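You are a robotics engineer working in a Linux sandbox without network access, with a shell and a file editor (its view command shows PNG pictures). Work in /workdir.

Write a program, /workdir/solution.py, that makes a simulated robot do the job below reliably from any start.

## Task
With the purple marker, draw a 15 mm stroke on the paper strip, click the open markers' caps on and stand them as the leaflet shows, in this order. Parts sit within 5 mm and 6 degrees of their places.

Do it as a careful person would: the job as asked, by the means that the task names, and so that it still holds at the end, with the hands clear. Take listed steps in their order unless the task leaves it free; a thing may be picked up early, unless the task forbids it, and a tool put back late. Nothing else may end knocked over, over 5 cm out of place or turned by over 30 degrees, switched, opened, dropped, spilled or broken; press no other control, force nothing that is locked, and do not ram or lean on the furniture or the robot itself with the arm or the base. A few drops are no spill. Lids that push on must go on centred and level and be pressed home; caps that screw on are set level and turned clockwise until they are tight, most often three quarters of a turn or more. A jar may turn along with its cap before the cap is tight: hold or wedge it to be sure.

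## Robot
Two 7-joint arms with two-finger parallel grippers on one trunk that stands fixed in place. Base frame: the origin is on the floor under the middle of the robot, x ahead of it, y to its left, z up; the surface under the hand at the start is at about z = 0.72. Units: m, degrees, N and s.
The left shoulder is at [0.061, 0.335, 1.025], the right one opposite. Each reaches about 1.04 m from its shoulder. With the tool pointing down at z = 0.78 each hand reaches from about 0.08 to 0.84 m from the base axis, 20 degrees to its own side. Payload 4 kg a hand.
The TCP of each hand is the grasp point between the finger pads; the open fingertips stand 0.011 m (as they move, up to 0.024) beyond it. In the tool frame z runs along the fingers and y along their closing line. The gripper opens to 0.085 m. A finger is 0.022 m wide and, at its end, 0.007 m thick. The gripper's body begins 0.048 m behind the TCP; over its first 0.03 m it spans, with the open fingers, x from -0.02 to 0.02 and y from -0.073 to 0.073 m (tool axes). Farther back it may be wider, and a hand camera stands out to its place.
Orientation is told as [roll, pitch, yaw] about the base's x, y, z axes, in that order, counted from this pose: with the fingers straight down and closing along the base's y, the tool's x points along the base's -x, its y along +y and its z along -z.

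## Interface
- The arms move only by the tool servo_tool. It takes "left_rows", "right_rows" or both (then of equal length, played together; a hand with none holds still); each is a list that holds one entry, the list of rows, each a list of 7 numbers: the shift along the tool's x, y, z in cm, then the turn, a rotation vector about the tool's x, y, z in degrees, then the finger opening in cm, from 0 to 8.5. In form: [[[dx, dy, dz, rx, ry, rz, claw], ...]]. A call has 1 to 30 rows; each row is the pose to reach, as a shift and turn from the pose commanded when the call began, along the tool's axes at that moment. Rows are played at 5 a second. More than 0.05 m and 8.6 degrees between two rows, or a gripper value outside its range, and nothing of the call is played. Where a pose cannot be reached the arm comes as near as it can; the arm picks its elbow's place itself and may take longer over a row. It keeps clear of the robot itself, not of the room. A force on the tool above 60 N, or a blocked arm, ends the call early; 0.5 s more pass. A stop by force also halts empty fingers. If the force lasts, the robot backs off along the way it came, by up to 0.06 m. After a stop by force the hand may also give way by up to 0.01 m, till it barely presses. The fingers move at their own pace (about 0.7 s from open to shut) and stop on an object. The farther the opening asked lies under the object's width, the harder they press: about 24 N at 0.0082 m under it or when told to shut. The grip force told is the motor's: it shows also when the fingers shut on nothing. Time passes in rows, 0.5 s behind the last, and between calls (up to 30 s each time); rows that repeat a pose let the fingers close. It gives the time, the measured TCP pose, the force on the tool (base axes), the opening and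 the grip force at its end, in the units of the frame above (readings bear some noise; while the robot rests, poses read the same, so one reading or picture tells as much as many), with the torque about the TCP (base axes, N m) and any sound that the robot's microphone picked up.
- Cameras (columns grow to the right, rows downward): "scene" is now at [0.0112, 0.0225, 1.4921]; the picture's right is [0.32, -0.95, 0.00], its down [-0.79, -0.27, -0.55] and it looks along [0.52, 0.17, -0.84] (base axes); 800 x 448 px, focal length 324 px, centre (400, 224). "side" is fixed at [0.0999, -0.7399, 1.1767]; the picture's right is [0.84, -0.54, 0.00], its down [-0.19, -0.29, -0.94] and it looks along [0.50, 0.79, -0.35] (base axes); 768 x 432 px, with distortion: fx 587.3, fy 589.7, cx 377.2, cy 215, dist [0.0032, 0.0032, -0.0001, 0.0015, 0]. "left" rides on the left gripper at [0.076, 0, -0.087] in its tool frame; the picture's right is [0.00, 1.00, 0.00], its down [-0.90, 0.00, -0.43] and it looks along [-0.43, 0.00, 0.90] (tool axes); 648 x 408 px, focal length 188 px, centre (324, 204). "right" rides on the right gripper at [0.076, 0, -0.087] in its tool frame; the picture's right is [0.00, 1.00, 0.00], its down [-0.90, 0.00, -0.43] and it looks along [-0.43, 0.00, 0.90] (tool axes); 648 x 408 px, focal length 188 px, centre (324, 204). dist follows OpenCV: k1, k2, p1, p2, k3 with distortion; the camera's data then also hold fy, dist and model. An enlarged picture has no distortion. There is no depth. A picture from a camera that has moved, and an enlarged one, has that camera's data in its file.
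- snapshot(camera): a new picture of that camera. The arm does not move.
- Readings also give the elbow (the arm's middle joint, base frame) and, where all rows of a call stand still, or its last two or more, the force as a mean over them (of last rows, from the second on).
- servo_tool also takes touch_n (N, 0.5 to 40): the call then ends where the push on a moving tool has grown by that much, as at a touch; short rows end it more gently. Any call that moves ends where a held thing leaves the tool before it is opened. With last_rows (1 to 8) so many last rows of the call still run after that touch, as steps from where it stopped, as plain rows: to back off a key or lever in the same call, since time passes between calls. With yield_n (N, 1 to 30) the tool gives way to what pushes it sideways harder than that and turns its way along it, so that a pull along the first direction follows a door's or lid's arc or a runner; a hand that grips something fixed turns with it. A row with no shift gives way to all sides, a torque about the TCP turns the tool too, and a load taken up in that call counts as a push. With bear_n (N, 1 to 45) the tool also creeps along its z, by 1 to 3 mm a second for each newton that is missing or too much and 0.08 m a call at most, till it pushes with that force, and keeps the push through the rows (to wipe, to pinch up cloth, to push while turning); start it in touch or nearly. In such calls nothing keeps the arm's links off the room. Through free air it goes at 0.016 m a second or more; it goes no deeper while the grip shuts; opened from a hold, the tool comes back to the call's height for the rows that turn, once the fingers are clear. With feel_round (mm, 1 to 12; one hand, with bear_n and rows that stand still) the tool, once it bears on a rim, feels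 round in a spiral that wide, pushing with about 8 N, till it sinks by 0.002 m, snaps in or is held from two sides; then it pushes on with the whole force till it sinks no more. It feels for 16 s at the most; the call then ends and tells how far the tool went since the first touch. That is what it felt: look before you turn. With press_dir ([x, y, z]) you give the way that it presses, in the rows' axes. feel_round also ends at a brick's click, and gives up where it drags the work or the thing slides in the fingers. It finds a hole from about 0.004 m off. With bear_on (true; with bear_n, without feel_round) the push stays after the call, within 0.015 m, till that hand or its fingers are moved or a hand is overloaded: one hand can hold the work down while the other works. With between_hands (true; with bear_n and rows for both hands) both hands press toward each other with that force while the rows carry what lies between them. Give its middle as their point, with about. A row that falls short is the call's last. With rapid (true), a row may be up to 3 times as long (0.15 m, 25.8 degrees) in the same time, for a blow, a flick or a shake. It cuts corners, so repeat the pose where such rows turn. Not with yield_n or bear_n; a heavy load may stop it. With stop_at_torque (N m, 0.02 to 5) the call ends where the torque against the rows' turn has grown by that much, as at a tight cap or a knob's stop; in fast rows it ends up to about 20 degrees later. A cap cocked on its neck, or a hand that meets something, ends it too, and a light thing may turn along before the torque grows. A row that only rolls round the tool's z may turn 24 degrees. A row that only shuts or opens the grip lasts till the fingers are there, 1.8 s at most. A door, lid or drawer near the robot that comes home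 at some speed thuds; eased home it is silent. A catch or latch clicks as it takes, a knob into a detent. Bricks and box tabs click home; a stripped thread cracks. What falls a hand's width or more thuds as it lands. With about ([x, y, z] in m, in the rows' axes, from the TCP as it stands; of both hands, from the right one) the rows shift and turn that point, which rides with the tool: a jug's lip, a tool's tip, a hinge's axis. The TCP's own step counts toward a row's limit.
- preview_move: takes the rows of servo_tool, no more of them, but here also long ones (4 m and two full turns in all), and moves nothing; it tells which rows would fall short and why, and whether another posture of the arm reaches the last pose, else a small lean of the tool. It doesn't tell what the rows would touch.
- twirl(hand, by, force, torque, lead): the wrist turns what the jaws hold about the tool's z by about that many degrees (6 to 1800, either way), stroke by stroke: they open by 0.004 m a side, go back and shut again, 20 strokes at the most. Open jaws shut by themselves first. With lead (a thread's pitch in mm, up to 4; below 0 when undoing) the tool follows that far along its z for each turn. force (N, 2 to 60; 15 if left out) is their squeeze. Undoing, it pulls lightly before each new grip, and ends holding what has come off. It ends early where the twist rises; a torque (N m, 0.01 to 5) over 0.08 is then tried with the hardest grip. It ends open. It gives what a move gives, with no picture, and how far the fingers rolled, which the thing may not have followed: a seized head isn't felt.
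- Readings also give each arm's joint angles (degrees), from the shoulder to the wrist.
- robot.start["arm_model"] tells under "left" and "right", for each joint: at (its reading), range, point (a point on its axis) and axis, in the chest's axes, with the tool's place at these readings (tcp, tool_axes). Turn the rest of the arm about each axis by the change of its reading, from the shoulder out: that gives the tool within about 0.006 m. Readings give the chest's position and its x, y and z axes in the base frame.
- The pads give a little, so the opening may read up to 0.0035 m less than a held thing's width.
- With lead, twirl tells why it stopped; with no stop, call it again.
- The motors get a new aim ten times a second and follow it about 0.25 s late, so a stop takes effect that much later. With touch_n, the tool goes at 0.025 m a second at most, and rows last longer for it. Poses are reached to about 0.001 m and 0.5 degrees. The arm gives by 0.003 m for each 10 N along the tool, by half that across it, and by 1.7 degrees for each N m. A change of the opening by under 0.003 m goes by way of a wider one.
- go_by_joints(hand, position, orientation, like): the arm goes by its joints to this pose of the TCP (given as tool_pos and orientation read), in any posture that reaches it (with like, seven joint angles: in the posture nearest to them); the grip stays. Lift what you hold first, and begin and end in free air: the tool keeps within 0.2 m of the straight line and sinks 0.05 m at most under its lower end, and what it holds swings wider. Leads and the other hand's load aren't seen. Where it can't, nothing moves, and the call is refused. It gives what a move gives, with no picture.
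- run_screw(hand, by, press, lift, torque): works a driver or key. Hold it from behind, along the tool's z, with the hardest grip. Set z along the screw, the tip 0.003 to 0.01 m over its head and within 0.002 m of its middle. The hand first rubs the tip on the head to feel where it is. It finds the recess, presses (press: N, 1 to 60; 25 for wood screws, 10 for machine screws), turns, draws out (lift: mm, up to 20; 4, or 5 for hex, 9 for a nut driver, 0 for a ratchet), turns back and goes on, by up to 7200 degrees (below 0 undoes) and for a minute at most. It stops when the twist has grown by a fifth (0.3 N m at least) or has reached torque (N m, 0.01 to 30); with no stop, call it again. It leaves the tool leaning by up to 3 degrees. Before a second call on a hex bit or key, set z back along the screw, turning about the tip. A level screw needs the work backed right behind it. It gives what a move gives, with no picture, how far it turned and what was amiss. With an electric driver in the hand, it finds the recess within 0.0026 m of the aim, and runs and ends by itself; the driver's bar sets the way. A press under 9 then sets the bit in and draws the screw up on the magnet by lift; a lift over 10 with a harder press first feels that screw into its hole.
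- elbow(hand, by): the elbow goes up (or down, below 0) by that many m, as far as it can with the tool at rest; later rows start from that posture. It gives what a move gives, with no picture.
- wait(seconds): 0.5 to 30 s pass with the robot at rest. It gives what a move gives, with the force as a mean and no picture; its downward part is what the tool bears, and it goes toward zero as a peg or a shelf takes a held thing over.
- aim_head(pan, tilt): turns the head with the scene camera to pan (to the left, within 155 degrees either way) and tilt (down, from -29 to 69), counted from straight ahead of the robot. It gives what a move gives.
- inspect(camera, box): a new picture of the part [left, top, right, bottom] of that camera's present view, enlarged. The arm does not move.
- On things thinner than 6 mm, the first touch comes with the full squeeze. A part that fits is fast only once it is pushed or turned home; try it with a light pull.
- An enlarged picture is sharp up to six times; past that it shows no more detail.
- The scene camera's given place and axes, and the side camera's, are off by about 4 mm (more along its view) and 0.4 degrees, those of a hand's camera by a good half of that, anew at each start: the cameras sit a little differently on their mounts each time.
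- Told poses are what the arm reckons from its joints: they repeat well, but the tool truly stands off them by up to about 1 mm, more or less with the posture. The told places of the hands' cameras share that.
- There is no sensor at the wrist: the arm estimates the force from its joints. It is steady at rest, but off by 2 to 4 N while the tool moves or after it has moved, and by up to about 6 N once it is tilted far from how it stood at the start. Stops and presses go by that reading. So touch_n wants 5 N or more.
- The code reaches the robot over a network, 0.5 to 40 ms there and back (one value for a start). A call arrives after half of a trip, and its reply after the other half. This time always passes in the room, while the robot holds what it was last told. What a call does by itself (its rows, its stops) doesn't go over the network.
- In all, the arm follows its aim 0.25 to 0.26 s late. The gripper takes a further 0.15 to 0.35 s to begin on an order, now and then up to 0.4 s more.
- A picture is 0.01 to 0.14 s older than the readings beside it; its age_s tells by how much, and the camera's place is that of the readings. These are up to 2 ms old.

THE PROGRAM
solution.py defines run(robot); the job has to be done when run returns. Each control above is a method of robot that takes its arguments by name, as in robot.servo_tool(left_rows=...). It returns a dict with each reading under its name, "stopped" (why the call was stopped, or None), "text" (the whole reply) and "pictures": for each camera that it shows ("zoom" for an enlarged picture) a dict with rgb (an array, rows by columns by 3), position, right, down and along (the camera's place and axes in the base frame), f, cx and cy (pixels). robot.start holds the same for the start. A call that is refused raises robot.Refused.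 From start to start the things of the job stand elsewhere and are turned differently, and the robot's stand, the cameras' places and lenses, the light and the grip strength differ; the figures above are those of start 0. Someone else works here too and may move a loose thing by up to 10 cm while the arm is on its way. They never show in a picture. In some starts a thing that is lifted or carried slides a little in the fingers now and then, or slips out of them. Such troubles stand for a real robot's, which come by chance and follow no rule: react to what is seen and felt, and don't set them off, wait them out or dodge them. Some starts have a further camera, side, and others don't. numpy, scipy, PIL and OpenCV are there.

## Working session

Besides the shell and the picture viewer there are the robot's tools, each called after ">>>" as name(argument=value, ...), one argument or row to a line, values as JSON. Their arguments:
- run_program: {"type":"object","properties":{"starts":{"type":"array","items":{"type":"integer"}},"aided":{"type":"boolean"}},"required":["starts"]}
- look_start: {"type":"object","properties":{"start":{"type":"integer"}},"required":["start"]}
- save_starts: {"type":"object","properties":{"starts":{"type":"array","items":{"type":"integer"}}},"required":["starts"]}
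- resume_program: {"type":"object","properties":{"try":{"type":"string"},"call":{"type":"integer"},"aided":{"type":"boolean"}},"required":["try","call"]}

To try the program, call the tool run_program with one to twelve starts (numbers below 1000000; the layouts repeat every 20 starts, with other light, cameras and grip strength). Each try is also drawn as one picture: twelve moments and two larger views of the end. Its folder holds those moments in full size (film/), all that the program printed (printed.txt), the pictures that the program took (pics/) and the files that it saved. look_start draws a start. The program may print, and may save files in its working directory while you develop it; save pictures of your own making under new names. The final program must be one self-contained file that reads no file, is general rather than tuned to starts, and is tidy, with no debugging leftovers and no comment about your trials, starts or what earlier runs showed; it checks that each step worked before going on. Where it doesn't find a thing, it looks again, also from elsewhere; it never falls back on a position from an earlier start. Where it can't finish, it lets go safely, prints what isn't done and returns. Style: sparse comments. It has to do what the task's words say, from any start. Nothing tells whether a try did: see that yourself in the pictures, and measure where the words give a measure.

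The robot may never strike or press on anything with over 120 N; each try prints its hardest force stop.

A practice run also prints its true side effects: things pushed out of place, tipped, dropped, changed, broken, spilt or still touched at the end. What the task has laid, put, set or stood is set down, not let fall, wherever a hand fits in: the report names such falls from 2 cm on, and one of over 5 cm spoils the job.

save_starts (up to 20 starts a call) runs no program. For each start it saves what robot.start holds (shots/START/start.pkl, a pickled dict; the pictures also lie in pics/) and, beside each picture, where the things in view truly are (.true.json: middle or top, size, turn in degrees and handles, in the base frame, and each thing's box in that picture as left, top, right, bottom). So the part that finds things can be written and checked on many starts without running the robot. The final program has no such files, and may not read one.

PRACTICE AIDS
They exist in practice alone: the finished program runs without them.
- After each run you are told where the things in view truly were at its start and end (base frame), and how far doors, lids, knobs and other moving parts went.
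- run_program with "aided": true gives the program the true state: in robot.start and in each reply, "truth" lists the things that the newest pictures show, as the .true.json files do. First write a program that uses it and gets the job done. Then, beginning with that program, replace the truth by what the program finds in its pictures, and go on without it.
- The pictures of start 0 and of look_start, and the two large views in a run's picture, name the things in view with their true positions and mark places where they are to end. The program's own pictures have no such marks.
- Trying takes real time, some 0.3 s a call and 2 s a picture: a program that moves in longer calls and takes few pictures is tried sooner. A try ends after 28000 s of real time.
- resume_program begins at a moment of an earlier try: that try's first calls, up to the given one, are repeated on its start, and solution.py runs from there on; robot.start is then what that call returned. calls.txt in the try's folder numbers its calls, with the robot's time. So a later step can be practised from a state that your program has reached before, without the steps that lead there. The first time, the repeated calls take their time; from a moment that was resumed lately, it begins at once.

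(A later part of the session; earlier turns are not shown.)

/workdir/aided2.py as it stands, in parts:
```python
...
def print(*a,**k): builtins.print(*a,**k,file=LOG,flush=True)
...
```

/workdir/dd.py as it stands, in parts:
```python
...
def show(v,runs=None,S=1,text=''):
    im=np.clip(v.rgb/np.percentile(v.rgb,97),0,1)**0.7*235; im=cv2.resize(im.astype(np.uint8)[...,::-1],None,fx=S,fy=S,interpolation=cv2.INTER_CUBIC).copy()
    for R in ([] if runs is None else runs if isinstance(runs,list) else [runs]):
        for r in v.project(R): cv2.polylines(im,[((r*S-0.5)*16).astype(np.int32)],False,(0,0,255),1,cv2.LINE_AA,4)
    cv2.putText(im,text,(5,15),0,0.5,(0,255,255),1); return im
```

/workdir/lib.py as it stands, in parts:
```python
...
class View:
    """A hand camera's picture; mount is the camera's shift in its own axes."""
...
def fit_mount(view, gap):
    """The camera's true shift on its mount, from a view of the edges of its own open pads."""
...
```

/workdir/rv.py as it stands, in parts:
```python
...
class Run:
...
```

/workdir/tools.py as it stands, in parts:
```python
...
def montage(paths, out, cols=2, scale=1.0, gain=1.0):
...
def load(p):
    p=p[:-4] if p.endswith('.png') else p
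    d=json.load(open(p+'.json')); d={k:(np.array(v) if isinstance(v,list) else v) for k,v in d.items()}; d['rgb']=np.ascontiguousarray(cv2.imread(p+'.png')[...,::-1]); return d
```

```bash
cd /workdir && cat src/f_arm.py src/g_job.py
```

```text
HIGH = TABLE + 0.28


class Arm:
    """One arm with its hand camera; tcp and axes are the pose that it has been told."""

    def __init__(self, robot, name, yaw, rest):
        self.robot, self.name, self.rest = robot, name, np.array(rest)
        self.ahead, self.lean = heading(yaw), facing(yaw, -20)
        self.mount, self.white = np.zeros(3), np.ones(3)
        self.tcp, self.axes, self.claw = np.zeros(3), np.eye(3), 0.085
        self.grip = None
        self.read(robot.start)

    def read(self, reply):
        self.reply, self.gap = reply, reply[self.name + '_finger_gap']
        tcp = np.array(reply[self.name + '_tool_pos'])
        axes = Rotation.from_euler('xyz', reply[self.name + '_orientation'], degrees=True).as_matrix() @ TOOL_DOWN
        self.arrived = not reply.get('stopped') and np.linalg.norm(tcp - self.tcp) < 0.004 and np.abs(axes - self.axes).max() < 0.03
        if not self.arrived:
            self.tcp, self.axes = tcp, axes

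    def sense(self):
        self.read(self.robot.wait(seconds=0.5))

    def holding(self):
        return self.claw == 0 and 0.0135 < self.gap < 0.018

    def held(self):
        return in_room(self.grip, self.tcp, self.axes)

    def pose_for(self, along, point, axes, axis=UP):
        """The tool pose near axes that lines the held thing up with axis and puts one of its points there."""
        axes = swing(axes @ self.grip.axis, axis) @ axes
        return point - axes @ (self.grip.foot + along * self.grip.axis), axes

    def follow(self, stops, step=0.04, hold=0, **options):
        """Go straight through stops, each a TCP with tool axes; False if the last one is not reached."""
        rows, tcp, axes = [], self.tcp, self.axes
        for to, to_axes in stops:
            turn = Rotation.from_matrix(axes.T @ to_axes).as_rotvec()
            count = int(max(np.linalg.norm(to - tcp) / step, np.linalg.norm(turn) / 0.14)) + 1
            rows += [(tcp + k * (to - tcp), axes @ Rotation.from_rotvec(k * turn).as_matrix()) for k in np.arange(1, count + 1) / count]
            tcp, axes = to, to_axes
        rows += rows[-1:] * hold
        for first in range(0, len(rows), 30):
            part = rows[first:first + 30]
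            try:
                reply = self.robot.servo_tool(**options, **{self.name + '_rows': [[
                    [*(100 * self.axes.T @ (tcp - self.tcp)).tolist(),
                     *Rotation.from_matrix(self.axes.T @ axes).as_rotvec(degrees=True).tolist(), 100 * self.claw]
                    for tcp, axes in part]]})
            except self.robot.Refused as refusal:
                raise Setback(f'a move of the {self.name} arm was refused: {refusal}')
            self.tcp, self.axes = part[-1]
            self.read(reply)
            if self.grip is not None and not self.holding():
                raise Setback(f'the {self.name} hand lost its load')
            if not self.arrived:
                note(self.name, 'not arrived', self.tcp - part[-1][0], reply[self.name + '_joint angles'] if not reply['stopped'] else '')  #DEV
                return False
        return True

    def go(self, *stops, **options):
        if not self.follow(stops, **options):
            raise Setback(f'the {self.name} arm did not get there: {self.reply["stopped"] or "out of reach"}')

    def travel(self, tcp, axes):
        """Up, across and down."""
        level = max(self.tcp[2], tcp[2], HIGH)
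        self.go((at_height(self.tcp, level), self.axes), (at_height(tcp, level), axes), (tcp, axes))

    def park(self):
        self.travel(self.rest, self.lean)

    def jaws(self, claw):
        self.claw, self.grip = claw, None
        self.follow([(self.tcp, self.axes)], hold=2)

    def take(self, thing):
        """Shut the fingers on a thing whose pose is known."""
        opening = self.claw
        self.jaws(0)
        note(self.name, 'gap', self.gap)  #DEV
        if not self.holding():
            self.jaws(opening)
            raise Setback(f'the {self.name} fingers missed')
        self.grip = Pose((thing.foot - self.tcp) @ self.axes * [1, 0, 1], unit(thing.axis @ self.axes * [1, 0, 1]))

    def look(self, points, margin):
        """A picture, enlarged around points."""
        seen = ((np.reshape(points, (-1, 3)) - self.tcp) @ self.axes - CAMERA_AT) @ CAMERA_AXES
        whole, depth = self.robot.start['pictures'][self.name], np.maximum(seen[:, 2:], 0.03)
        size = np.array(whole['rgb'].shape[1::-1])
        low = (size / 2 + whole['f'] * (seen[:, :2] - margin) / depth).min(0)
        high = (size / 2 + whole['f'] * (seen[:, :2] + margin) / depth).max(0)
        half = size / 2 * np.clip(((high - low) / size).max(), 1 / 5, 1)
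        middle = np.clip((low + high) / 2, half, size - half)
        reply = self.robot.inspect(camera=self.name, box=[int(v) for v in (*(middle - half), *(middle + half))])
        view = View(reply['pictures']['zoom'], self.mount, self.white)
        self.tcp, self.axes = view.tcp, view.tool
        return view

    def survey(self, spot, radius):
        self.travel(at_height(spot - 0.11 * self.ahead, HIGH), self.lean)
        return self.look(at_height(spot, TABLE + 0.03), radius)

    def prepare(self, like):
        """Take a posture that reaches the whole job, then calibrate the camera on the table and on its own pads."""
        orientation = Rotation.from_matrix(facing(0) @ TOOL_DOWN).as_euler('xyz', degrees=True).tolist()
        self.read(self.robot.go_by_joints(hand=self.name, position=(self.rest + [0.08, 0, 0.06]).tolist(), orientation=orientation, like=like))
        best = 0
        for ahead in (0.08, 0.16, 0.22):
            self.travel(self.rest + [ahead, 0, 0.06], facing(0))
            view = self.look(self.tcp + np.outer([-0.05, 0.05], self.axes[:, 1]), 0.012)
            mount, score = fit_mount(view, self.gap)
            note(self.name, 'mount', mount, score)  #DEV
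            if score > best:
                self.mount, best = mount, score
            if best > 0.55:
                break
        self.white = self.survey(self.rest + 0.11 * self.ahead, 0.18).white_of_table()
        note(self.name, 'white', self.white.tolist(), 'mount', self.mount.tolist())  #DEV


MEETING = np.array([0.55, 0.07, TABLE + 0.3])
RIGHT_SHOULDER = np.array([0.061, -0.335, 1.025])
OFFERING = facing(65, -90)
STROKE, INK_WIDTH = 0.015, 0.0018
HOLE_DEPTH = 0.0385


def square(centre, size):
    return [centre + [x * size, y * size, 0] for x, y in ((0, 0), (1, 1), (1, -1), (-1, 1), (-1, -1))]


class Job:
    def __init__(self, robot):
        self.robot = robot
        self.left = Arm(robot, 'left', -25, (0.44, 0.38, HIGH))
        self.right = Arm(robot, 'right', 0, (0.44, -0.24, HIGH))
        self.places = {}
        self.holes = {}
        self.open = list(PAINT)
        self.drawn = False
        self.capped = False

    def seek(self, arm, finder, names, name, region, radius):
        """Where a thing is now: look where its kind was last seen, then more widely, then from elsewhere."""
        def look(spot, radius):
            view = arm.survey(spot, radius)
            found = finder(view, spot, 1.3 * radius, names)
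            if found:
                self.places[finder] = np.mean([place[:3] for place in found.values()], 0)
            return view, found

        views = [(self.places[finder], radius), (self.places[finder], 0.2)] if finder in self.places else []
        for spot, size in views + [(spot, 0.2) for spot in square(np.array([*region, TABLE]), 0.11)]:
            view, found = look(spot, size)
            if found and (size > radius or np.linalg.norm((self.places[finder] - spot)[:2]) > 0.04):
                view, found = look(self.places[finder], radius)
            if name in found:
                return view, found[name]
        raise Setback(f'{name} not found')

    def seek_stand(self):
        return self.seek(self.left, find_stand, ['stand'], 'stand', (0.58, 0.1), 0.12)

    def read_dots(self):
        view, stand = self.seek_stand()
        dots = placed(stand, DOTS)
        colours = view.colours(dots, view.pixels(0.001, dots))
        holes = named(list(range(len(DOTS))), colours, DOT_PAINT, 0.8)
        note('dots', holes, [round(float(unlike(colours[k], DOT_PAINT[n])), 2) for n, k in holes.items()])  #DEV
        self.left.park()
        if len(holes) < len(PAINT):
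            raise Setback('the dots on the stand are not clear')
        self.holes = holes

    def take_marker(self, name):
        arm = self.right
        arm.claw = 0.021
        _, place = self.seek(arm, find_markers, self.open, name, (0.54, -0.22), 0.11)
        arm.travel(place[:3] - 0.008 * heading(place[3]) + 0.062 * UP, facing(place[3]))
        view = arm.look(place[:3] + np.outer([-0.07, 0.07], heading(place[3])), 0.01)
        place, score = fit_lying(view, MARKER, place, [3, 3, 0, 2])
        marker = lying(place, MARKER.length)
        colour = nib_paint(view, marker)
        note(name, 'marker close', place, score, likest(colour, NIB_PAINT), unlike(colour, NIB_PAINT[name]))  #DEV
        if score < 0.55 or likest(colour, {other: NIB_PAINT[other] for other in self.open}) != name:
            raise Setback(f'the {name} marker is not where it was')
        self.slot = at_height(place - 0.008 * np.append(marker.axis, 0), place[2] + 0.015), facing(place[3])
        arm.go((self.slot[0] + 0.03 * UP, self.slot[1]))
        arm.go(self.slot, step=0.01, touch_n=10)
        arm.take(marker)
        arm.park()

    def take_cap(self, name):
        arm = self.left
        arm.claw = 0.028
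        _, foot = self.seek(arm, find_caps, self.open, name, (0.54, 0.38), 0.09)
        reach = 0.024 * UP - arm.lean @ PADS
        arm.travel(foot + reach + 0.05 * UP, arm.lean)
        view = arm.look(foot + CAP.length * UP, 0.04)
        foot, score = fit_upright(view, CAP, foot, 5)
        colour = top_paint(view, foot + CAP.length * UP)
        note(name, 'cap close', foot, score, roundness(view, foot + CAP.length * UP, 0.0008), likest(colour, CAP_PAINT), unlike(colour, CAP_PAINT[name]))  #DEV
        if score < 0.28 or likest(colour, {other: CAP_PAINT[other] for other in self.open}) != name:
            raise Setback(f'the {name} cap is not where it was')
        self.peg = foot + reach, arm.lean
        arm.go((self.peg[0] + 0.035 * UP, arm.lean))
        arm.go(self.peg, step=0.01, touch_n=10)
        arm.take(Pose(foot, UP))
        arm.go((arm.tcp + 0.03 * UP, arm.lean), step=0.01)
        arm.park()

    def choose_stroke(self):
        """A bare spot near the strip's flat edge, its direction, and tool axes that lean the marker clear of the stand."""
        _, stand = self.seek_stand()
        view, paper = self.seek(self.left, find_paper, ['paper'], 'paper', (0.65, 0.0), 0.18)
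        self.left.park()
        outline = lines(placed(stand, CORNERS), placed(stand, np.roll(CORNERS, 1, 0)), 12).reshape(-1, 3)[:, :2]
        patch = np.array([(x, y, 0) for x in np.linspace(-0.022, 0.022, 9) for y in (-0.01, 0, 0.01)])
        options = []
        for along, across, lean in itertools.product(np.arange(-0.11, 0.121, 0.005), (0.02, 0.01), (-85, -100, -115, -130)):
            middle = placed(paper, np.array([along, across, 0]))
            wrist = at_height(middle + 0.16 * heading(lean), HIGH + 0.22)
            bare = paper_likeness(view, placed(np.append(middle, paper[3]), patch)).min() > 0.3
            if bare and np.linalg.norm(wrist - RIGHT_SHOULDER) < 0.71:
                hand = middle + np.outer(np.linspace(-0.07, 0.07, 15), heading(lean))
                clearance = np.linalg.norm(hand[:, None, :2] - outline, axis=-1).min()
                options.append((min(clearance, 0.04) - 0.03 * along + 0.5 * across - 1e-4 * abs(lean + 100), clearance, middle, lean))
        _, clearance, middle, lean = max(options, key=lambda option: option[0], default=(0, 0, None, 0))
        note('stroke', middle, lean, clearance, len(options))  #DEV
        if clearance < 0.025:
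            raise Setback('no free place on the paper')
        return middle, paper[3], facing(lean, 45)

    def draw(self):
        arm = self.right
        middle, yaw, axes = self.choose_stroke()
        half = (STROKE + 0.001) / 2 * heading(yaw)

        def nib_at(point):
            return arm.pose_for(MARKER.length, point, axes, axes[:, 0])

        arm.travel(*nib_at(middle + 0.09 * UP))
        for depth in (0.002, 0.0035, 0.005, 0.007):
            arm.go(nib_at(middle + 0.035 * UP), step=0.01, touch_n=8)
            marker = arm.held()
            view = arm.look([marker.foot + 0.04 * marker.axis, marker.foot + MARKER.length * marker.axis, middle], 0.025)
            arm.grip, score = fit_grip(arm.grip, [0.002, 0.0015, 0.0004, 1.5], [6, 1, 0, 4], MARKER, view)
            bare = paper_likeness(view, middle + np.outer([-2, -1.5, 1.5, 2], half)).min()
            note('draw grip', arm.grip, score, 'bare', bare)  #DEV
            if score < 0.3 or bare < 0.3:
                raise Setback('marker or paper are not where they were')
            arm.go(nib_at(middle - half + 0.008 * UP), step=0.01, touch_n=8)
            arm.go(nib_at(middle - half - depth * UP), step=0.002, hold=1)
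            arm.go(nib_at(middle + half - depth * UP), step=0.002, hold=2)
            arm.go(nib_at(middle + half + 0.035 * UP), step=0.008)
            length = inked(arm.look(middle, 0.025), middle, yaw) - INK_WIDTH
            note('drawn', depth, length)  #DEV
            self.drawn = length > STROKE - 0.001
            if self.drawn:
                return arm.park()
        raise Setback('the stroke is too short')

    def click(self):
        """Bring cap and nib together, measure both grips with both cameras and push till the cap snaps."""
        left, right = self.left, self.right
        waiting = MEETING + 0.02 * UP - 0.015 * left.ahead
        right.travel(*right.pose_for(MARKER.length, MEETING, OFFERING))
        left.travel(*left.pose_for(0, waiting, left.lean))
        for _ in range(4):
            above = left.look([waiting + 0.036 * UP, MEETING - 0.04 * UP], 0.012)
            beside = right.look([waiting + 0.02 * UP - 0.007 * left.ahead, MEETING - 0.13 * UP], 0.012)
            right.grip, marker_score = fit_grip(right.grip, [0.002, 0.0015, 0.0004, 1.5], [6, 3, 0, 9], MARKER, beside, MARKER_TOP, above)
            left.grip, cap_score = fit_grip(left.grip, [0.002, 0.0015, 0.0004, 3], [5, 4, 0, 5], CAP, above, CAP_MOUTH, beside)
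            note('meet', right.grip, marker_score, left.grip, cap_score)  #DEV
            if min(marker_score, cap_score) < 0.33:
                raise Setback('cap or marker do not show in the fingers')
            offer, wait = right.pose_for(MARKER.length, MEETING, OFFERING), left.pose_for(0, waiting, left.lean)
            if max(np.linalg.norm(offer[0] - right.tcp), np.linalg.norm(wait[0] - left.tcp)) < 0.003:
                break
            left.go((left.tcp + 0.015 * UP, left.axes))
            right.go(offer)
            left.go(wait)
        marker = right.held()
        nib = marker.foot + MARKER.length * marker.axis
        left.go(left.pose_for(0, nib + 0.008 * marker.axis, left.lean, marker.axis), hold=1)
        left.follow([left.pose_for(0, nib - 0.038 * marker.axis, left.lean, marker.axis)], step=0.005, touch_n=14)
        note('click', left.held().foot - nib, left.reply.get('heard'), left.reply['left_contact_force'])  #DEV
        if 'snap' not in str(left.reply.get('heard')):
            left.go((left.tcp + (0.02 + (nib - left.held().foot) @ marker.axis) * marker.axis, left.axes), step=0.005)
            raise Setback('the cap did not click on')
        self.capped = True
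        left.grip = Pose(left.grip.foot - (CAPPED.length - CAP.length) * left.grip.axis, left.grip.axis)
        right.jaws(0.04)
        right.go((right.tcp - 0.08 * right.axes[:, 2], right.axes))
        right.park()
        left.sense()

    def stand(self, name):
        arm = self.left
        _, stand = self.seek_stand()
        hole = placed(stand, HOLES[self.holes[name]])
        arm.travel(*arm.pose_for(0, hole + 0.115 * UP, arm.lean))
        for _ in range(6):
            if not arm.follow([arm.pose_for(0, hole + 0.012 * UP, arm.lean)], step=0.01, touch_n=6):
                arm.go((arm.tcp + 0.015 * UP, arm.axes))
            view = arm.look([hole, hole + 0.15 * UP], 0.022)
            stand, stand_score = fit_stand(view, stand)
            arm.grip, score = fit_grip(arm.grip, [0.002, 0.0015, 0.0004, 0.6], [4, 2, 0, 12], CAPPED, view)
            hole = placed(stand, HOLES[self.holes[name]])
            off = arm.held().foot - hole
            note(name, 'hole', stand, stand_score, arm.grip, score, 'off', off)  #DEV
            if stand_score < 0.3 or score < 0.33:
                raise Setback(f'the {name} marker and its hole do not show')
            if np.linalg.norm(off[:2]) < 0.003:
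                arm.go(arm.pose_for(0, hole + 0.006 * UP, arm.lean), hold=1)
                arm.follow([arm.pose_for(0, hole - (HOLE_DEPTH + 0.007) * UP, arm.lean)], step=0.008, touch_n=6)
                depth = hole[2] - arm.held().foot[2]
                note('depth', depth, arm.reply['left_contact_force'])  #DEV
                if depth > HOLE_DEPTH - 0.008:
                    break
                arm.go((arm.tcp + (depth + 0.012) * UP, arm.axes), step=0.01)
        else:
            raise Setback(f'the {name} marker does not go into its hole')
        arm.jaws(0.026)
        arm.go((arm.tcp + 0.06 * UP, arm.axes), step=0.015)
        self.capped = False
        if not self.stands(arm.look(hole + 0.1 * UP, 0.04), stand, name):
            raise Setback(f'the {name} marker does not stand in its hole')
        self.open.remove(name)
        arm.park()

    def stands(self, view, stand, name):
        rim = placed(stand, HOLES[self.holes[name]]) + (CAPPED.length - CAP.length - HOLE_DEPTH) * UP
        foot, score = fit_upright(view, CAP, rim, 4)
        colour = top_paint(view, foot + CAP.length * UP)
        note(name, 'stands', foot - rim, score, likest(colour, CAP_PAINT))  #DEV
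        return score > 0.3 and likest(colour, CAP_PAINT) == name

    def regroup(self):
        """See what each hand still holds and take both out of the way."""
        for arm in (self.left, self.right):
            arm.sense()
            if not arm.holding():
                arm.grip = None
            arm.park()

    def finish(self, name):
        for _ in range(6):
            try:
                if not self.holes:
                    self.read_dots()
                if not self.drawn:
                    if self.right.grip is None:
                        self.take_marker(name)
                    self.draw()
                if not self.capped:
                    if self.left.grip is None:
                        self.take_cap(name)
                    if self.right.grip is None:
                        self.take_marker(name)
                    self.click()
                return self.stand(name)
            except Setback as setback:
                print(f'{name}: {setback}; looking again')
                note('SETBACK', name, setback)  #DEV
                self.regroup()
        raise Setback(name)


def run(robot):
    robot = Counted(robot)  #DEV
    job = Job(robot)
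    job.left.prepare([0, 30, 0, 70, 0, 80, 0])
    job.right.prepare([20, 30, 10, 70, 0, 80, 0])
    for name in list(PAINT):
        job.finish(name)
    view, stand = job.seek_stand()
    print([job.stands(view, stand, name) for name in PAINT])
    job.left.park()
```

```bash
cd /workdir && cat rv.py tools.py && ls runs && ls runs/017_start113 | head -30 && grep -v -E "  marker |cap \[" runs/017_start113/log.txt | tail -70
```

```text
# run viewer: Run('016_start113')(k, 'left') -> View of k-th zoom picture; CLI: python3 rv.py run cols scale k k k
from lib import *
from tools import *
from dd import show
import re,sys,time
class Run:
    def __init__(s,name):
        s.dir=sorted(glob.glob(f'runs/{name}*'))[-1] if not name.startswith('runs') else name; s.P=sorted(glob.glob(s.dir+'/pics/*zoom.png'),key=lambda p:int(p.split('/')[-1].split('_')[0]))
        s.log=open(s.dir+'/log.txt').read(); s.cal={m[0]:(eval(m[2]),eval(m[1])) for m in re.findall(r'(left|right) white (\[.*?\]) mount (\[.*?\])',s.log)}
    def __call__(s,k,arm='left'): return View(load(s.P[k]),*s.cal.get(arm,()))
if __name__=='__main__':
    r=Run(sys.argv[1]); montage([show(r(int(k)),None,1,k) for k in sys.argv[4:]],'tmp/a.png',int(sys.argv[2]),float(sys.argv[3]))
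import cv2, numpy as np, json, glob
def montage(paths, out, cols=2, scale=1.0, gain=1.0):
    ims=[]
    for p in paths:
        im=cv2.imread(p) if isinstance(p,str) else p
        im=np.clip(im.astype(float)*gain,0,255).astype(np.uint8)
        if scale!=1: im=cv2.resize(im,None,fx=scale,fy=scale,interpolation=cv2.INTER_CUBIC if scale>1 else cv2.INTER_AREA)
        if isinstance(p,str): cv2.putText(im,p[-40:],(5,15),0,0.45,(0,255,255),1)
        ims.append(im)
    h=max(i.shape[0] for i in ims); w=max(i.shape[1] for i in ims)
    rows=(len(ims)+cols-1)//cols
    M=np.zeros((rows*h,cols*w,3),np.uint8)
    for k,i in enumerate(ims):
        M[(k//cols)*h:(k//cols)*h+i.shape[0],(k%cols)*w:(k%cols)*w+i.shape[1]]=i
    cv2.imwrite(out,M)
def load(p):
    p=p[:-4] if p.endswith('.png') else p
    d=json.load(open(p+'.json')); d={k:(np.array(v) if isinstance(v,list) else v) for k,v in d.items()}; d['rgb']=np.ascontiguousarray(cv2.imread(p+'.png')[...,::-1]); return d
002_start0
003_start0
004_start0
005_start0
006_start0
007_start20
007_start21
007_start22
008_start10
008_start11
008_start13
008_start14
008_start16
008_start19
008_start3
008_start4
008_start6
008_start8
009_start14
010_start14
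011_start14
012_start100
012_start101
012_start102
012_start103
012_start104
012_start105
012_start106
012_start107
013_start101
013_start103
014_start108
014_start109
014_start110
014_start111
014_start112
014_start113
014_start115
014_start116
014_start117
014_start118
014_start119
015_start113
016_start113
017_start106
017_start113
calls.txt
film
film.png
log.txt
my_040_ink.png
pics
printed.txt
solution.py
267/p68 brown cap close [652.3 353.8 728. ] 0.5058 0.5512 brown 0.2394
270/p68 left gap 0.0163
276/p70 brown marker close [ 594.4 -311.2  738.8   -1.4] 0.7282 brown 0.1405
279/p70 right gap 0.0152
284/p72 meet ([-58.1   0.2  14.3] [ 1.    -0.     0.006]) 0.5617 ([-7.9  0.  36.6] [ 0.341  0.    -0.94 ]) 0.6547
286/p72   >> servo_tool t 541.3 stopped in row 10 (left hand): the force on the tool changed by as much as was asked; the commanded pose now lies on the row's line, as far along as the tool got snap
286/p72 left not arrived [0.5 0.4 7. ] 
286/p72 click [  0.4   0.2 -31. ] snap [0.4, -1.0, 5.3]
287/p72 right not arrived [ 0.4 -1.7 -5. ] [28.5, 57.3, 16.5, 120.7, -135.6, 97.3, 167.8]
292/p73 stand [556.7 100.4 766.  -23.9] [0.41, 0.32]
294/p74 stand None []
296/p75 stand [556.6 100.4 766.2 -23.8] [0.43, 0.35]
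298/p76 stand None []
300/p77 stand None []
302/p78 stand [595.9  82.9 765.5 -24.2] [0.52, 0.39]
304/p79 stand [557.3 100.2 766.2 -24. ] [0.41, 0.31]
306/p79   >> servo_tool t 569.7 stopped in row 3 (left hand): the force on the tool changed by as much as was asked; the commanded pose now lies on the row's line, as far along as the tool got None
306/p79 left not arrived [ 1.   0.9 88.2] 
308/p80 brown hole [557.5  99.7 765.9 -24. ] 0.5788 ([-43.2   0.3 133.7] [ 0.344  0.    -0.939]) 0.503 off [  1.1   1.4 115.8]
309/p80   >> servo_tool t 572 stopped in row 4 (left hand): the force on the tool passed its limit at 60 N (the readings are from after the stop); the commanded pose is now the measured one None
309/p80 left not arrived [ 5.1 -3.7 52.4] 
309/p80 SETBACK brown the left arm did not get there: stopped in row 4 (left hand): the force on the tool passed its limit at 60 N (the readings are from after the stop); the commanded pose is now the measured one
315/p81 stand None []
317/p82 stand None []
319/p83 stand None []
321/p84 stand [596.1  82.7 765.8 -24.3] [0.51, 0.39]
323/p85 stand [557.2 100.5 766.3 -23.9] [0.4, 0.3]
325/p85   >> servo_tool t 595.6 stopped in row 7 (left hand): the force on the tool changed by as much as was asked; the commanded pose now lies on the row's line, as far along as the tool got None
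325/p85 left not arrived [ 0.8  1.  45.5] 
327/p86 brown hole [557.6 100.5 765.7 -24.4] 0.5813 ([-37.7   0.1 135.5] [ 0.324  0.    -0.946]) 0.3793 off [ 5.3 -1.3 73.8]
328/p86   >> servo_tool t 598.3 stopped in row 3 (left hand): the force on the tool changed by as much as was asked; the commanded pose now lies on the row's line, as far along as the tool got None
328/p86 left not arrived [ 2.4  0.4 46.3] 
330/p87 brown hole [557.8 100.2 765.8 -24.4] 0.5875 ([-34.3  -0.  132.6] [ 0.313  0.    -0.95 ]) 0.3791 off [ 5.3 -1.  76.9]
331/p87   >> servo_tool t 601.1 stopped in row 3 (left hand): the force on the tool changed by as much as was asked; the commanded pose now lies on the row's line, as far along as the tool got None
331/p87 left not arrived [ 2.2 -0.1 50.1] 
333/p88 brown hole [557.9 100.3 765.5 -24.4] 0.5821 ([-31.   -0.6 130.9] [ 0.293  0.    -0.956]) 0.4103 off [ 6.7 -1.8 79.1]
334/p88   >> servo_tool t 603.7 stopped in row 3 (left hand): the force on the tool changed by as much as was asked; the commanded pose now lies on the row's line, as far along as the tool got None
334/p88 left not arrived [ 2.7  1.2 52.7] 
336/p89 brown hole [557.2  99.7 765.7 -23.8] 0.5667 ([-30.8  -0.7 131.1] [ 0.29   0.    -0.957]) 0.4319 off [ 6.  -1.2 79.2]
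337/p89   >> servo_tool t 606.3 stopped in row 3 (left hand): the force on the tool changed by as much as was asked; the commanded pose now lies on the row's line, as far along as the tool got None
337/p89 left not arrived [ 2.7  1.1 52.3] 
339/p90 brown hole [557.3  99.6 766.  -23.9] 0.5389 ([-29.4  -0.5 132.6] [ 0.274  0.    -0.962]) 0.405 off [ 5.9 -1.4 78. ]
340/p90   >> servo_tool t 609 stopped in row 3 (left hand): the force on the tool changed by as much as was asked; the commanded pose now lies on the row's line, as far along as the tool got None
340/p90 left not arrived [ 1.5  1.6 50.7] 
342/p91 brown hole [557.4  99.8 765.5 -23.8] 0.5298 ([-30.5  -0.6 132.7] [ 0.28  0.   -0.96]) 0.4121 off [ 3.5 -1.  78.2]
342/p91 SETBACK brown the brown marker does not go into its hole
348/p92 stand None []
350/p93 stand None []
352/p94 stand None []
354/p95 stand [595.8  83.2 766.1 -24.3] [0.51, 0.39, 0.35, 0.37]
356/p96 stand [556.9 100.5 766.4 -24. ] [0.41, 0.31]
358/p96   >> servo_tool t 632.1 stopped in row 7 (left hand): the force on the tool changed by as much as was asked; the commanded pose now lies on the row's line, as far along as the tool got None
358/p96 left not arrived [ 1.4  1.6 50.3] 
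360/p97 brown hole [557.2 100.2 765.5 -23.9] 0.5534 ([-25.2   0.2 137.8] [ 0.238  0.    -0.971]) 0.3468 off [ 6.1 -1.4 74.6]
361/p97   >> servo_tool t 634.7 stopped in row 3 (left hand): the force on the tool changed by as much as was asked; the commanded pose now lies on the row's line, as far along as the tool got None
361/p97 left not arrived [ 1.4  0.6 47.1] 
363/p98 brown hole [557.6 100.1 765.3 -24.3] 0.5497 ([-23.9   0.5 139.3] [ 0.228  0.    -0.974]) 0.3653 off [ 5.7 -2.1 73.4]
365/p99 brown hole [557.1  99.9 765.9 -23.7] 0.5782 ([-24.8   0.  149.7] [ 0.233  0.    -0.973]) 0.4669 off [ 1.3 -0.3  0.9]
367/p99 depth 0.0455 [-2.5, -0.6, 3.4]
370/p100 brown stands [-0.8  1.7  0. ] 0.5701 teal
370/p100 SETBACK brown the brown marker does not stand in its hole
386/p106 brown cap close [626.6 384.6 728. ] 0.3951 0.4548 brown 0.6951
389/p106 left gap 0
390/p106 SETBACK brown the left fingers missed
398/p108 brown cap close [626.6 384.6 728. ] 0.3864 0.4282 brown 0.694
401/p108 left gap 0
402/p108 SETBACK brown the left fingers missed
410/p110 brown cap close [626.5 385.3 728. ] 0.3911 0.4771 brown 0.6984
413/p110 left gap 0
414/p110 SETBACK brown the left fingers missed
```

View /workdir/start0/pics/000_scene.png

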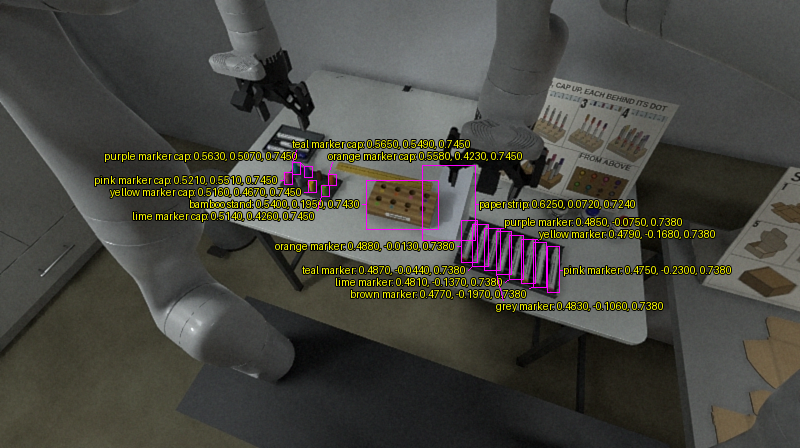

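```bash
cd /workdir && python3 rv.py 017_start113 2 0.75 73 74 78 80 && grep -E "stand \[|stand None" runs/017_start106/log.txt | head -40; cat dd.py
```

```text
014/p5 stand [629.7  -4.9 766.8 104.7] [0.59, 0.48, 0.45, 0.37, 0.39, 0.4, 0.4, 0.35, 0.48, 0.41]
016/p6 stand [628.8  -4.5 766.4 104.4] [0.61, 0.47, 0.4, 0.38, 0.46, 0.36, 0.39, 0.34, 0.38, 0.4, 0.45, 0.34, 0.32, 0.26]
029/p10 stand [629.   -4.3 766.3 104.4] [0.61, 0.48, 0.39, 0.33, 0.45, 0.36, 0.39, 0.38, 0.45, 0.34, 0.32, 0.27, 0.32, 0.27]
066/p20 stand [628.8  -4.  766.3 104.6] [0.61, 0.49, 0.38, 0.34, 0.4, 0.38, 0.45, 0.36, 0.45, 0.34, 0.31, 0.26, 0.28, 0.26]
104/p29 stand [629.   -4.2 766.4 104.7] [0.59, 0.46, 0.38, 0.34, 0.37, 0.37, 0.45, 0.36, 0.43, 0.33, 0.29, 0.27, 0.31, 0.28]
142/p38 stand [629.3  -4.1 766.3 105. ] [0.58, 0.45, 0.46, 0.37, 0.36, 0.37, 0.37, 0.35, 0.43, 0.33, 0.29, 0.26, 0.3, 0.29]
180/p47 stand [629.6  -3.5 766.6 105.4] [0.57, 0.43, 0.45, 0.35, 0.34, 0.37, 0.35, 0.36, 0.42, 0.32, 0.31, 0.27, 0.3, 0.29]
218/p56 stand [629.9  -3.4 766.5 105.8] [0.56, 0.41, 0.34, 0.35, 0.42, 0.32, 0.32, 0.36, 0.41, 0.3]
261/p67 stand [630.7  -3.6 766.4 106.2] [0.54, 0.38, 0.32, 0.35, 0.33, 0.34, 0.4, 0.29, 0.25, 0.26]
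299/p76 stand [630.8  -3.1 766.4 106.6] [0.52, 0.38, 0.32, 0.34, 0.31, 0.33, 0.39, 0.29]
339/p86 stand [630.4  -2.8 766.4 106.6] [0.51, 0.35, 0.29, 0.34, 0.29, 0.32, 0.37, 0.26]
350/p89 stand [618.9  37.2 766.8 106.9] [0.35, 0.25]
352/p90 stand [619.8  -6.9 766.3 286.2] [0.32, 0.34]
354/p91 stand [613.   30.4 766.5 287.6] [0.26, 0.27]
356/p92 stand None []
358/p93 stand None []
360/p94 stand None []
362/p95 stand None []
from lib import *
from tools import montage
import pickle,glob,time,os
np.set_printoptions(suppress=True,linewidth=200,precision=1)
RUNS=sorted(glob.glob('runs/01[34]_*'))
COL=['purple','yellow','orange','pink','lime','teal','brown','grey']
class Data:
    def __init__(s,run):
        s.run=run; s.name=run.split('start')[-1]; s.D=pickle.load(open(run+'/data.pkl','rb'))
        f=run+'/mount.pkl'
        if not os.path.exists(f): pickle.dump({k:fit_mount(View(s.D[k+'_survey']),0.085)[0] for k in 'LR'},open(f,'wb'))
        s.mount=pickle.load(open(f,'rb')); s.white={}
        for k in 'LR':
            v=View(s.D[k+'_survey']); g=np.stack(np.meshgrid(np.arange(.5,.8,.01),np.arange(-.15,.15,.01)+v.tcp[1],[TABLE]),-1).reshape(-1,3)
            c=v.colours(g); b=c.sum(1); s.white[k]=np.exp(np.median(c[(b>np.percentile(b,50))&(b<np.percentile(b,90))],0))
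    def __call__(s,key):
        k='R' if key.endswith(('R','_tray')) or key.startswith('R_') else 'L'
        v=View(s.D[key],s.mount[k],s.white[k]); v.truth=s.D[key]['truth']; v.gap=s.D[key]['gap']; return v
def show(v,runs=None,S=1,text=''):
    im=np.clip(v.rgb/np.percentile(v.rgb,97),0,1)**0.7*235; im=cv2.resize(im.astype(np.uint8)[...,::-1],None,fx=S,fy=S,interpolation=cv2.INTER_CUBIC).copy()
    for R in ([] if runs is None else runs if isinstance(runs,list) else [runs]):
        for r in v.project(R): cv2.polylines(im,[((r*S-0.5)*16).astype(np.int32)],False,(0,0,255),1,cv2.LINE_AA,4)
    cv2.putText(im,text,(5,15),0,0.5,(0,255,255),1); return im
```

View /workdir/tmp/a.png

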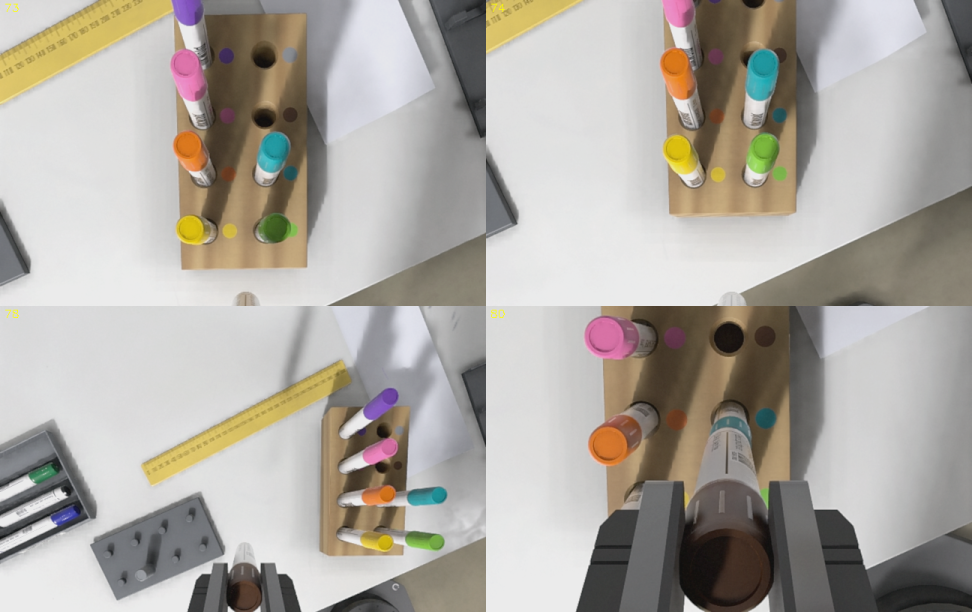

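```bash
cd /workdir && grep -E "mount" runs/017_start106/log.txt runs/017_start113/log.txt runs/016*/log.txt; python3 - <<'E'
from rv import *
r=Run('017_start106'); q=Run('017_start113')
montage([show(View(load(p))) for p in r.P[:4]+q.P[:1]+q.P[2:3]],'tmp/a.png',3,0.6)
print(r.P[:5])
E
cat t_mount.py | head -30; ls shots | head -30
```

```text
runs/017_start106/log.txt:003/p0 left mount [0.  1.2 0.4] 0.5491
runs/017_start106/log.txt:005/p1 left mount [-0.  0. -0.] 0.558
runs/017_start106/log.txt:007/p2 left white [0.9902200488997555, 1.0238663484486874, 0.9861111111111112] mount [-5.246125455606122e-06, 1.6675277037268565e-05, -1.1211226883142492e-05]
runs/017_start106/log.txt:010/p3 right mount [ 0.2 -2.  -1.7] 0.6296
runs/017_start106/log.txt:012/p4 right white [0.9482288828337875, 1.0363636363636364, 1.015209125475285] mount [0.00022076877449346156, -0.0019927214442341918, -0.0016966202602620916]
runs/017_start113/log.txt:003/p0 left mount [-0.2  0.7  3.3] 0.5813
runs/017_start113/log.txt:005/p1 left white [0.9595375722543352, 1.0196463654223968, 1.021153846153846] mount [-0.00022438456951849028, 0.000727697601175639, 0.00329920288392744]
runs/017_start113/log.txt:008/p2 right mount [1.1 0.7 2.9] 0.6007
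runs/017_start113/log.txt:010/p3 right white [0.9896907216494845, 1.0106609808102345, 0.9979591836734694] mount [0.001080134965733929, 0.0006611712670371968, 0.0028892798290959055]
runs/016_start113/log.txt:003 left mount [-0.2  0.7  3.3] 0.5785
runs/016_start113/log.txt:008 right mount [1.1 0.6 3. ] 0.5911
['runs/017_start106/pics/004_zoom.png', 'runs/017_start106/pics/006_zoom.png', 'runs/017_start106/pics/009_zoom.png', 'runs/017_start106/pics/013_zoom.png', 'runs/017_start106/pics/015_zoom.png']
from lib import *
import lib,pickle,glob,time
np.set_printoptions(suppress=True,linewidth=200,precision=2)
V=[]
for f in sorted(glob.glob('runs/008*/data2.pkl')):
    D=pickle.load(open(f,'rb'))
    for n in ('left','right'): V.append([View(D[n+k]) for k in ('_f0','_f1')])
def sc(vs,m,w=0.00025): return np.mean([v.edges(v.tcp+pad_outline(0.085)@v.tool.T-v.axes@m,w).mean() for v in vs])
M=[fit_mount(vs,0.085)[0] for vs in V]
for it in range(4):
    for k in ('tip','corner','rear','light','outer','inner'):
        g0=G[k]; r=[]
        for d in np.arange(-.8,.81,.1):
            G[k]=g0+d; r.append((np.mean([sc(vs,m) for vs,m in zip(V,M)]),G[k]))
        G[k]=round(max(r)[1],2)
    M=[fit(lambda s,w:np.mean([v.edges(v.tcp+pad_outline(0.085)@v.tool.T-(s@v.axes.T)[:,None,None],w).mean(-1) for v in vs],0),m,[.0005,.0005,.001],[2,2,2],0.0006)[0] for vs,m in zip(V,M)]
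    print({k:float(v) for k,v in G.items()},np.mean(M,0)*1000,np.std(M,0)*1000,max(r)[0])
t=time.time(); d=[]
for vs in V:
    r=[fit_mount([v],0.085) for v in vs]; d.append((r[0][0]-r[1][0])*1000)
    print(r[0][0]*1000,round(r[0][1],2),r[1][0]*1000,round(r[1][1],2))
print(np.std(d,0),(time.time()-t)/40)
0
1
10
11
12
13
14
15
16
17
18
19
2
3
4
5
6
7
8
9
```

View /workdir/tmp/a.png

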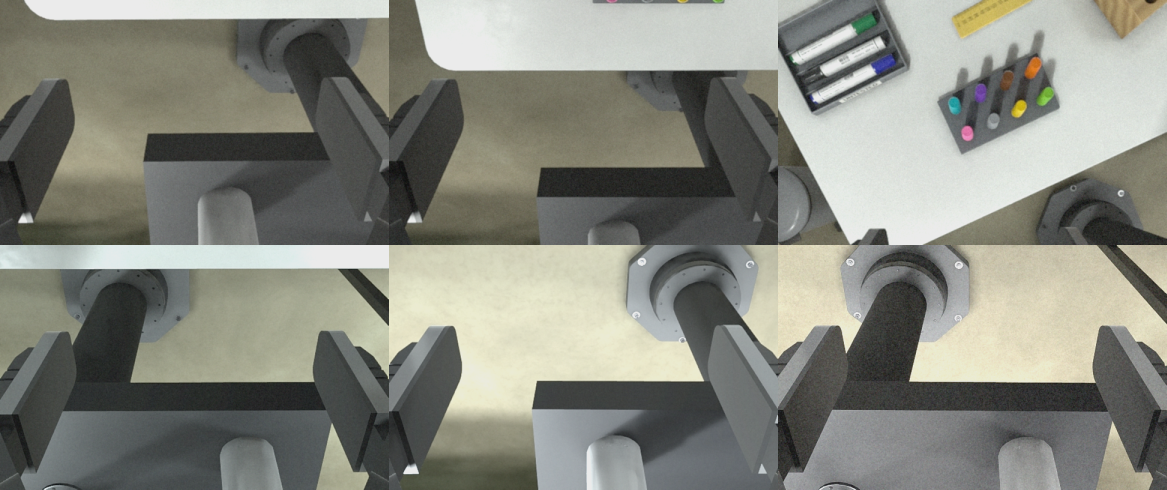

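```bash
cd /workdir && cat > t15.py <<'E'
from rv import *
r=Run('017_start106')
for k in (0,1):
    v=View(load(r.P[k]))
    for gap in (0.085,0.0851,0.0848,0.0853):
        print(k,gap,[np.round(x*1000,2) for x in fit_mount(v,gap)])
E
python3 t15.py; head -12 runs/017_start106/calls.txt | cut -c1-250
```

```text
0 0.085 [array([0. , 1.2, 0.9]), np.float64(546.84)]
0 0.0851 [array([0.1, 1.2, 0.6]), np.float64(548.69)]
0 0.0848 [array([0. , 1.2, 1.3]), np.float64(549.48)]
0 0.0853 [array([0. , 1.2, 0.4]), np.float64(549.06)]
1 0.085 [array([0.1, 1.3, 0.7]), np.float64(559.72)]
1 0.0851 [array([0. , 1.2, 0.6]), np.float64(559.63)]
1 0.0848 [array([0.1, 1.3, 0.9]), np.float64(558.16)]
1 0.0853 [array([0. , 1.2, 0.4]), np.float64(558.01)]
1 7.8 s go_by_joints
2 8.9 s servo_tool
3 8.9 s inspect
4 10.7 s servo_tool
5 10.8 s inspect
6 13.2 s servo_tool
7 13.2 s inspect
8 21.4 s go_by_joints
9 22.5 s servo_tool
10 22.6 s inspect
11 24.5 s servo_tool
12 24.6 s inspect
```

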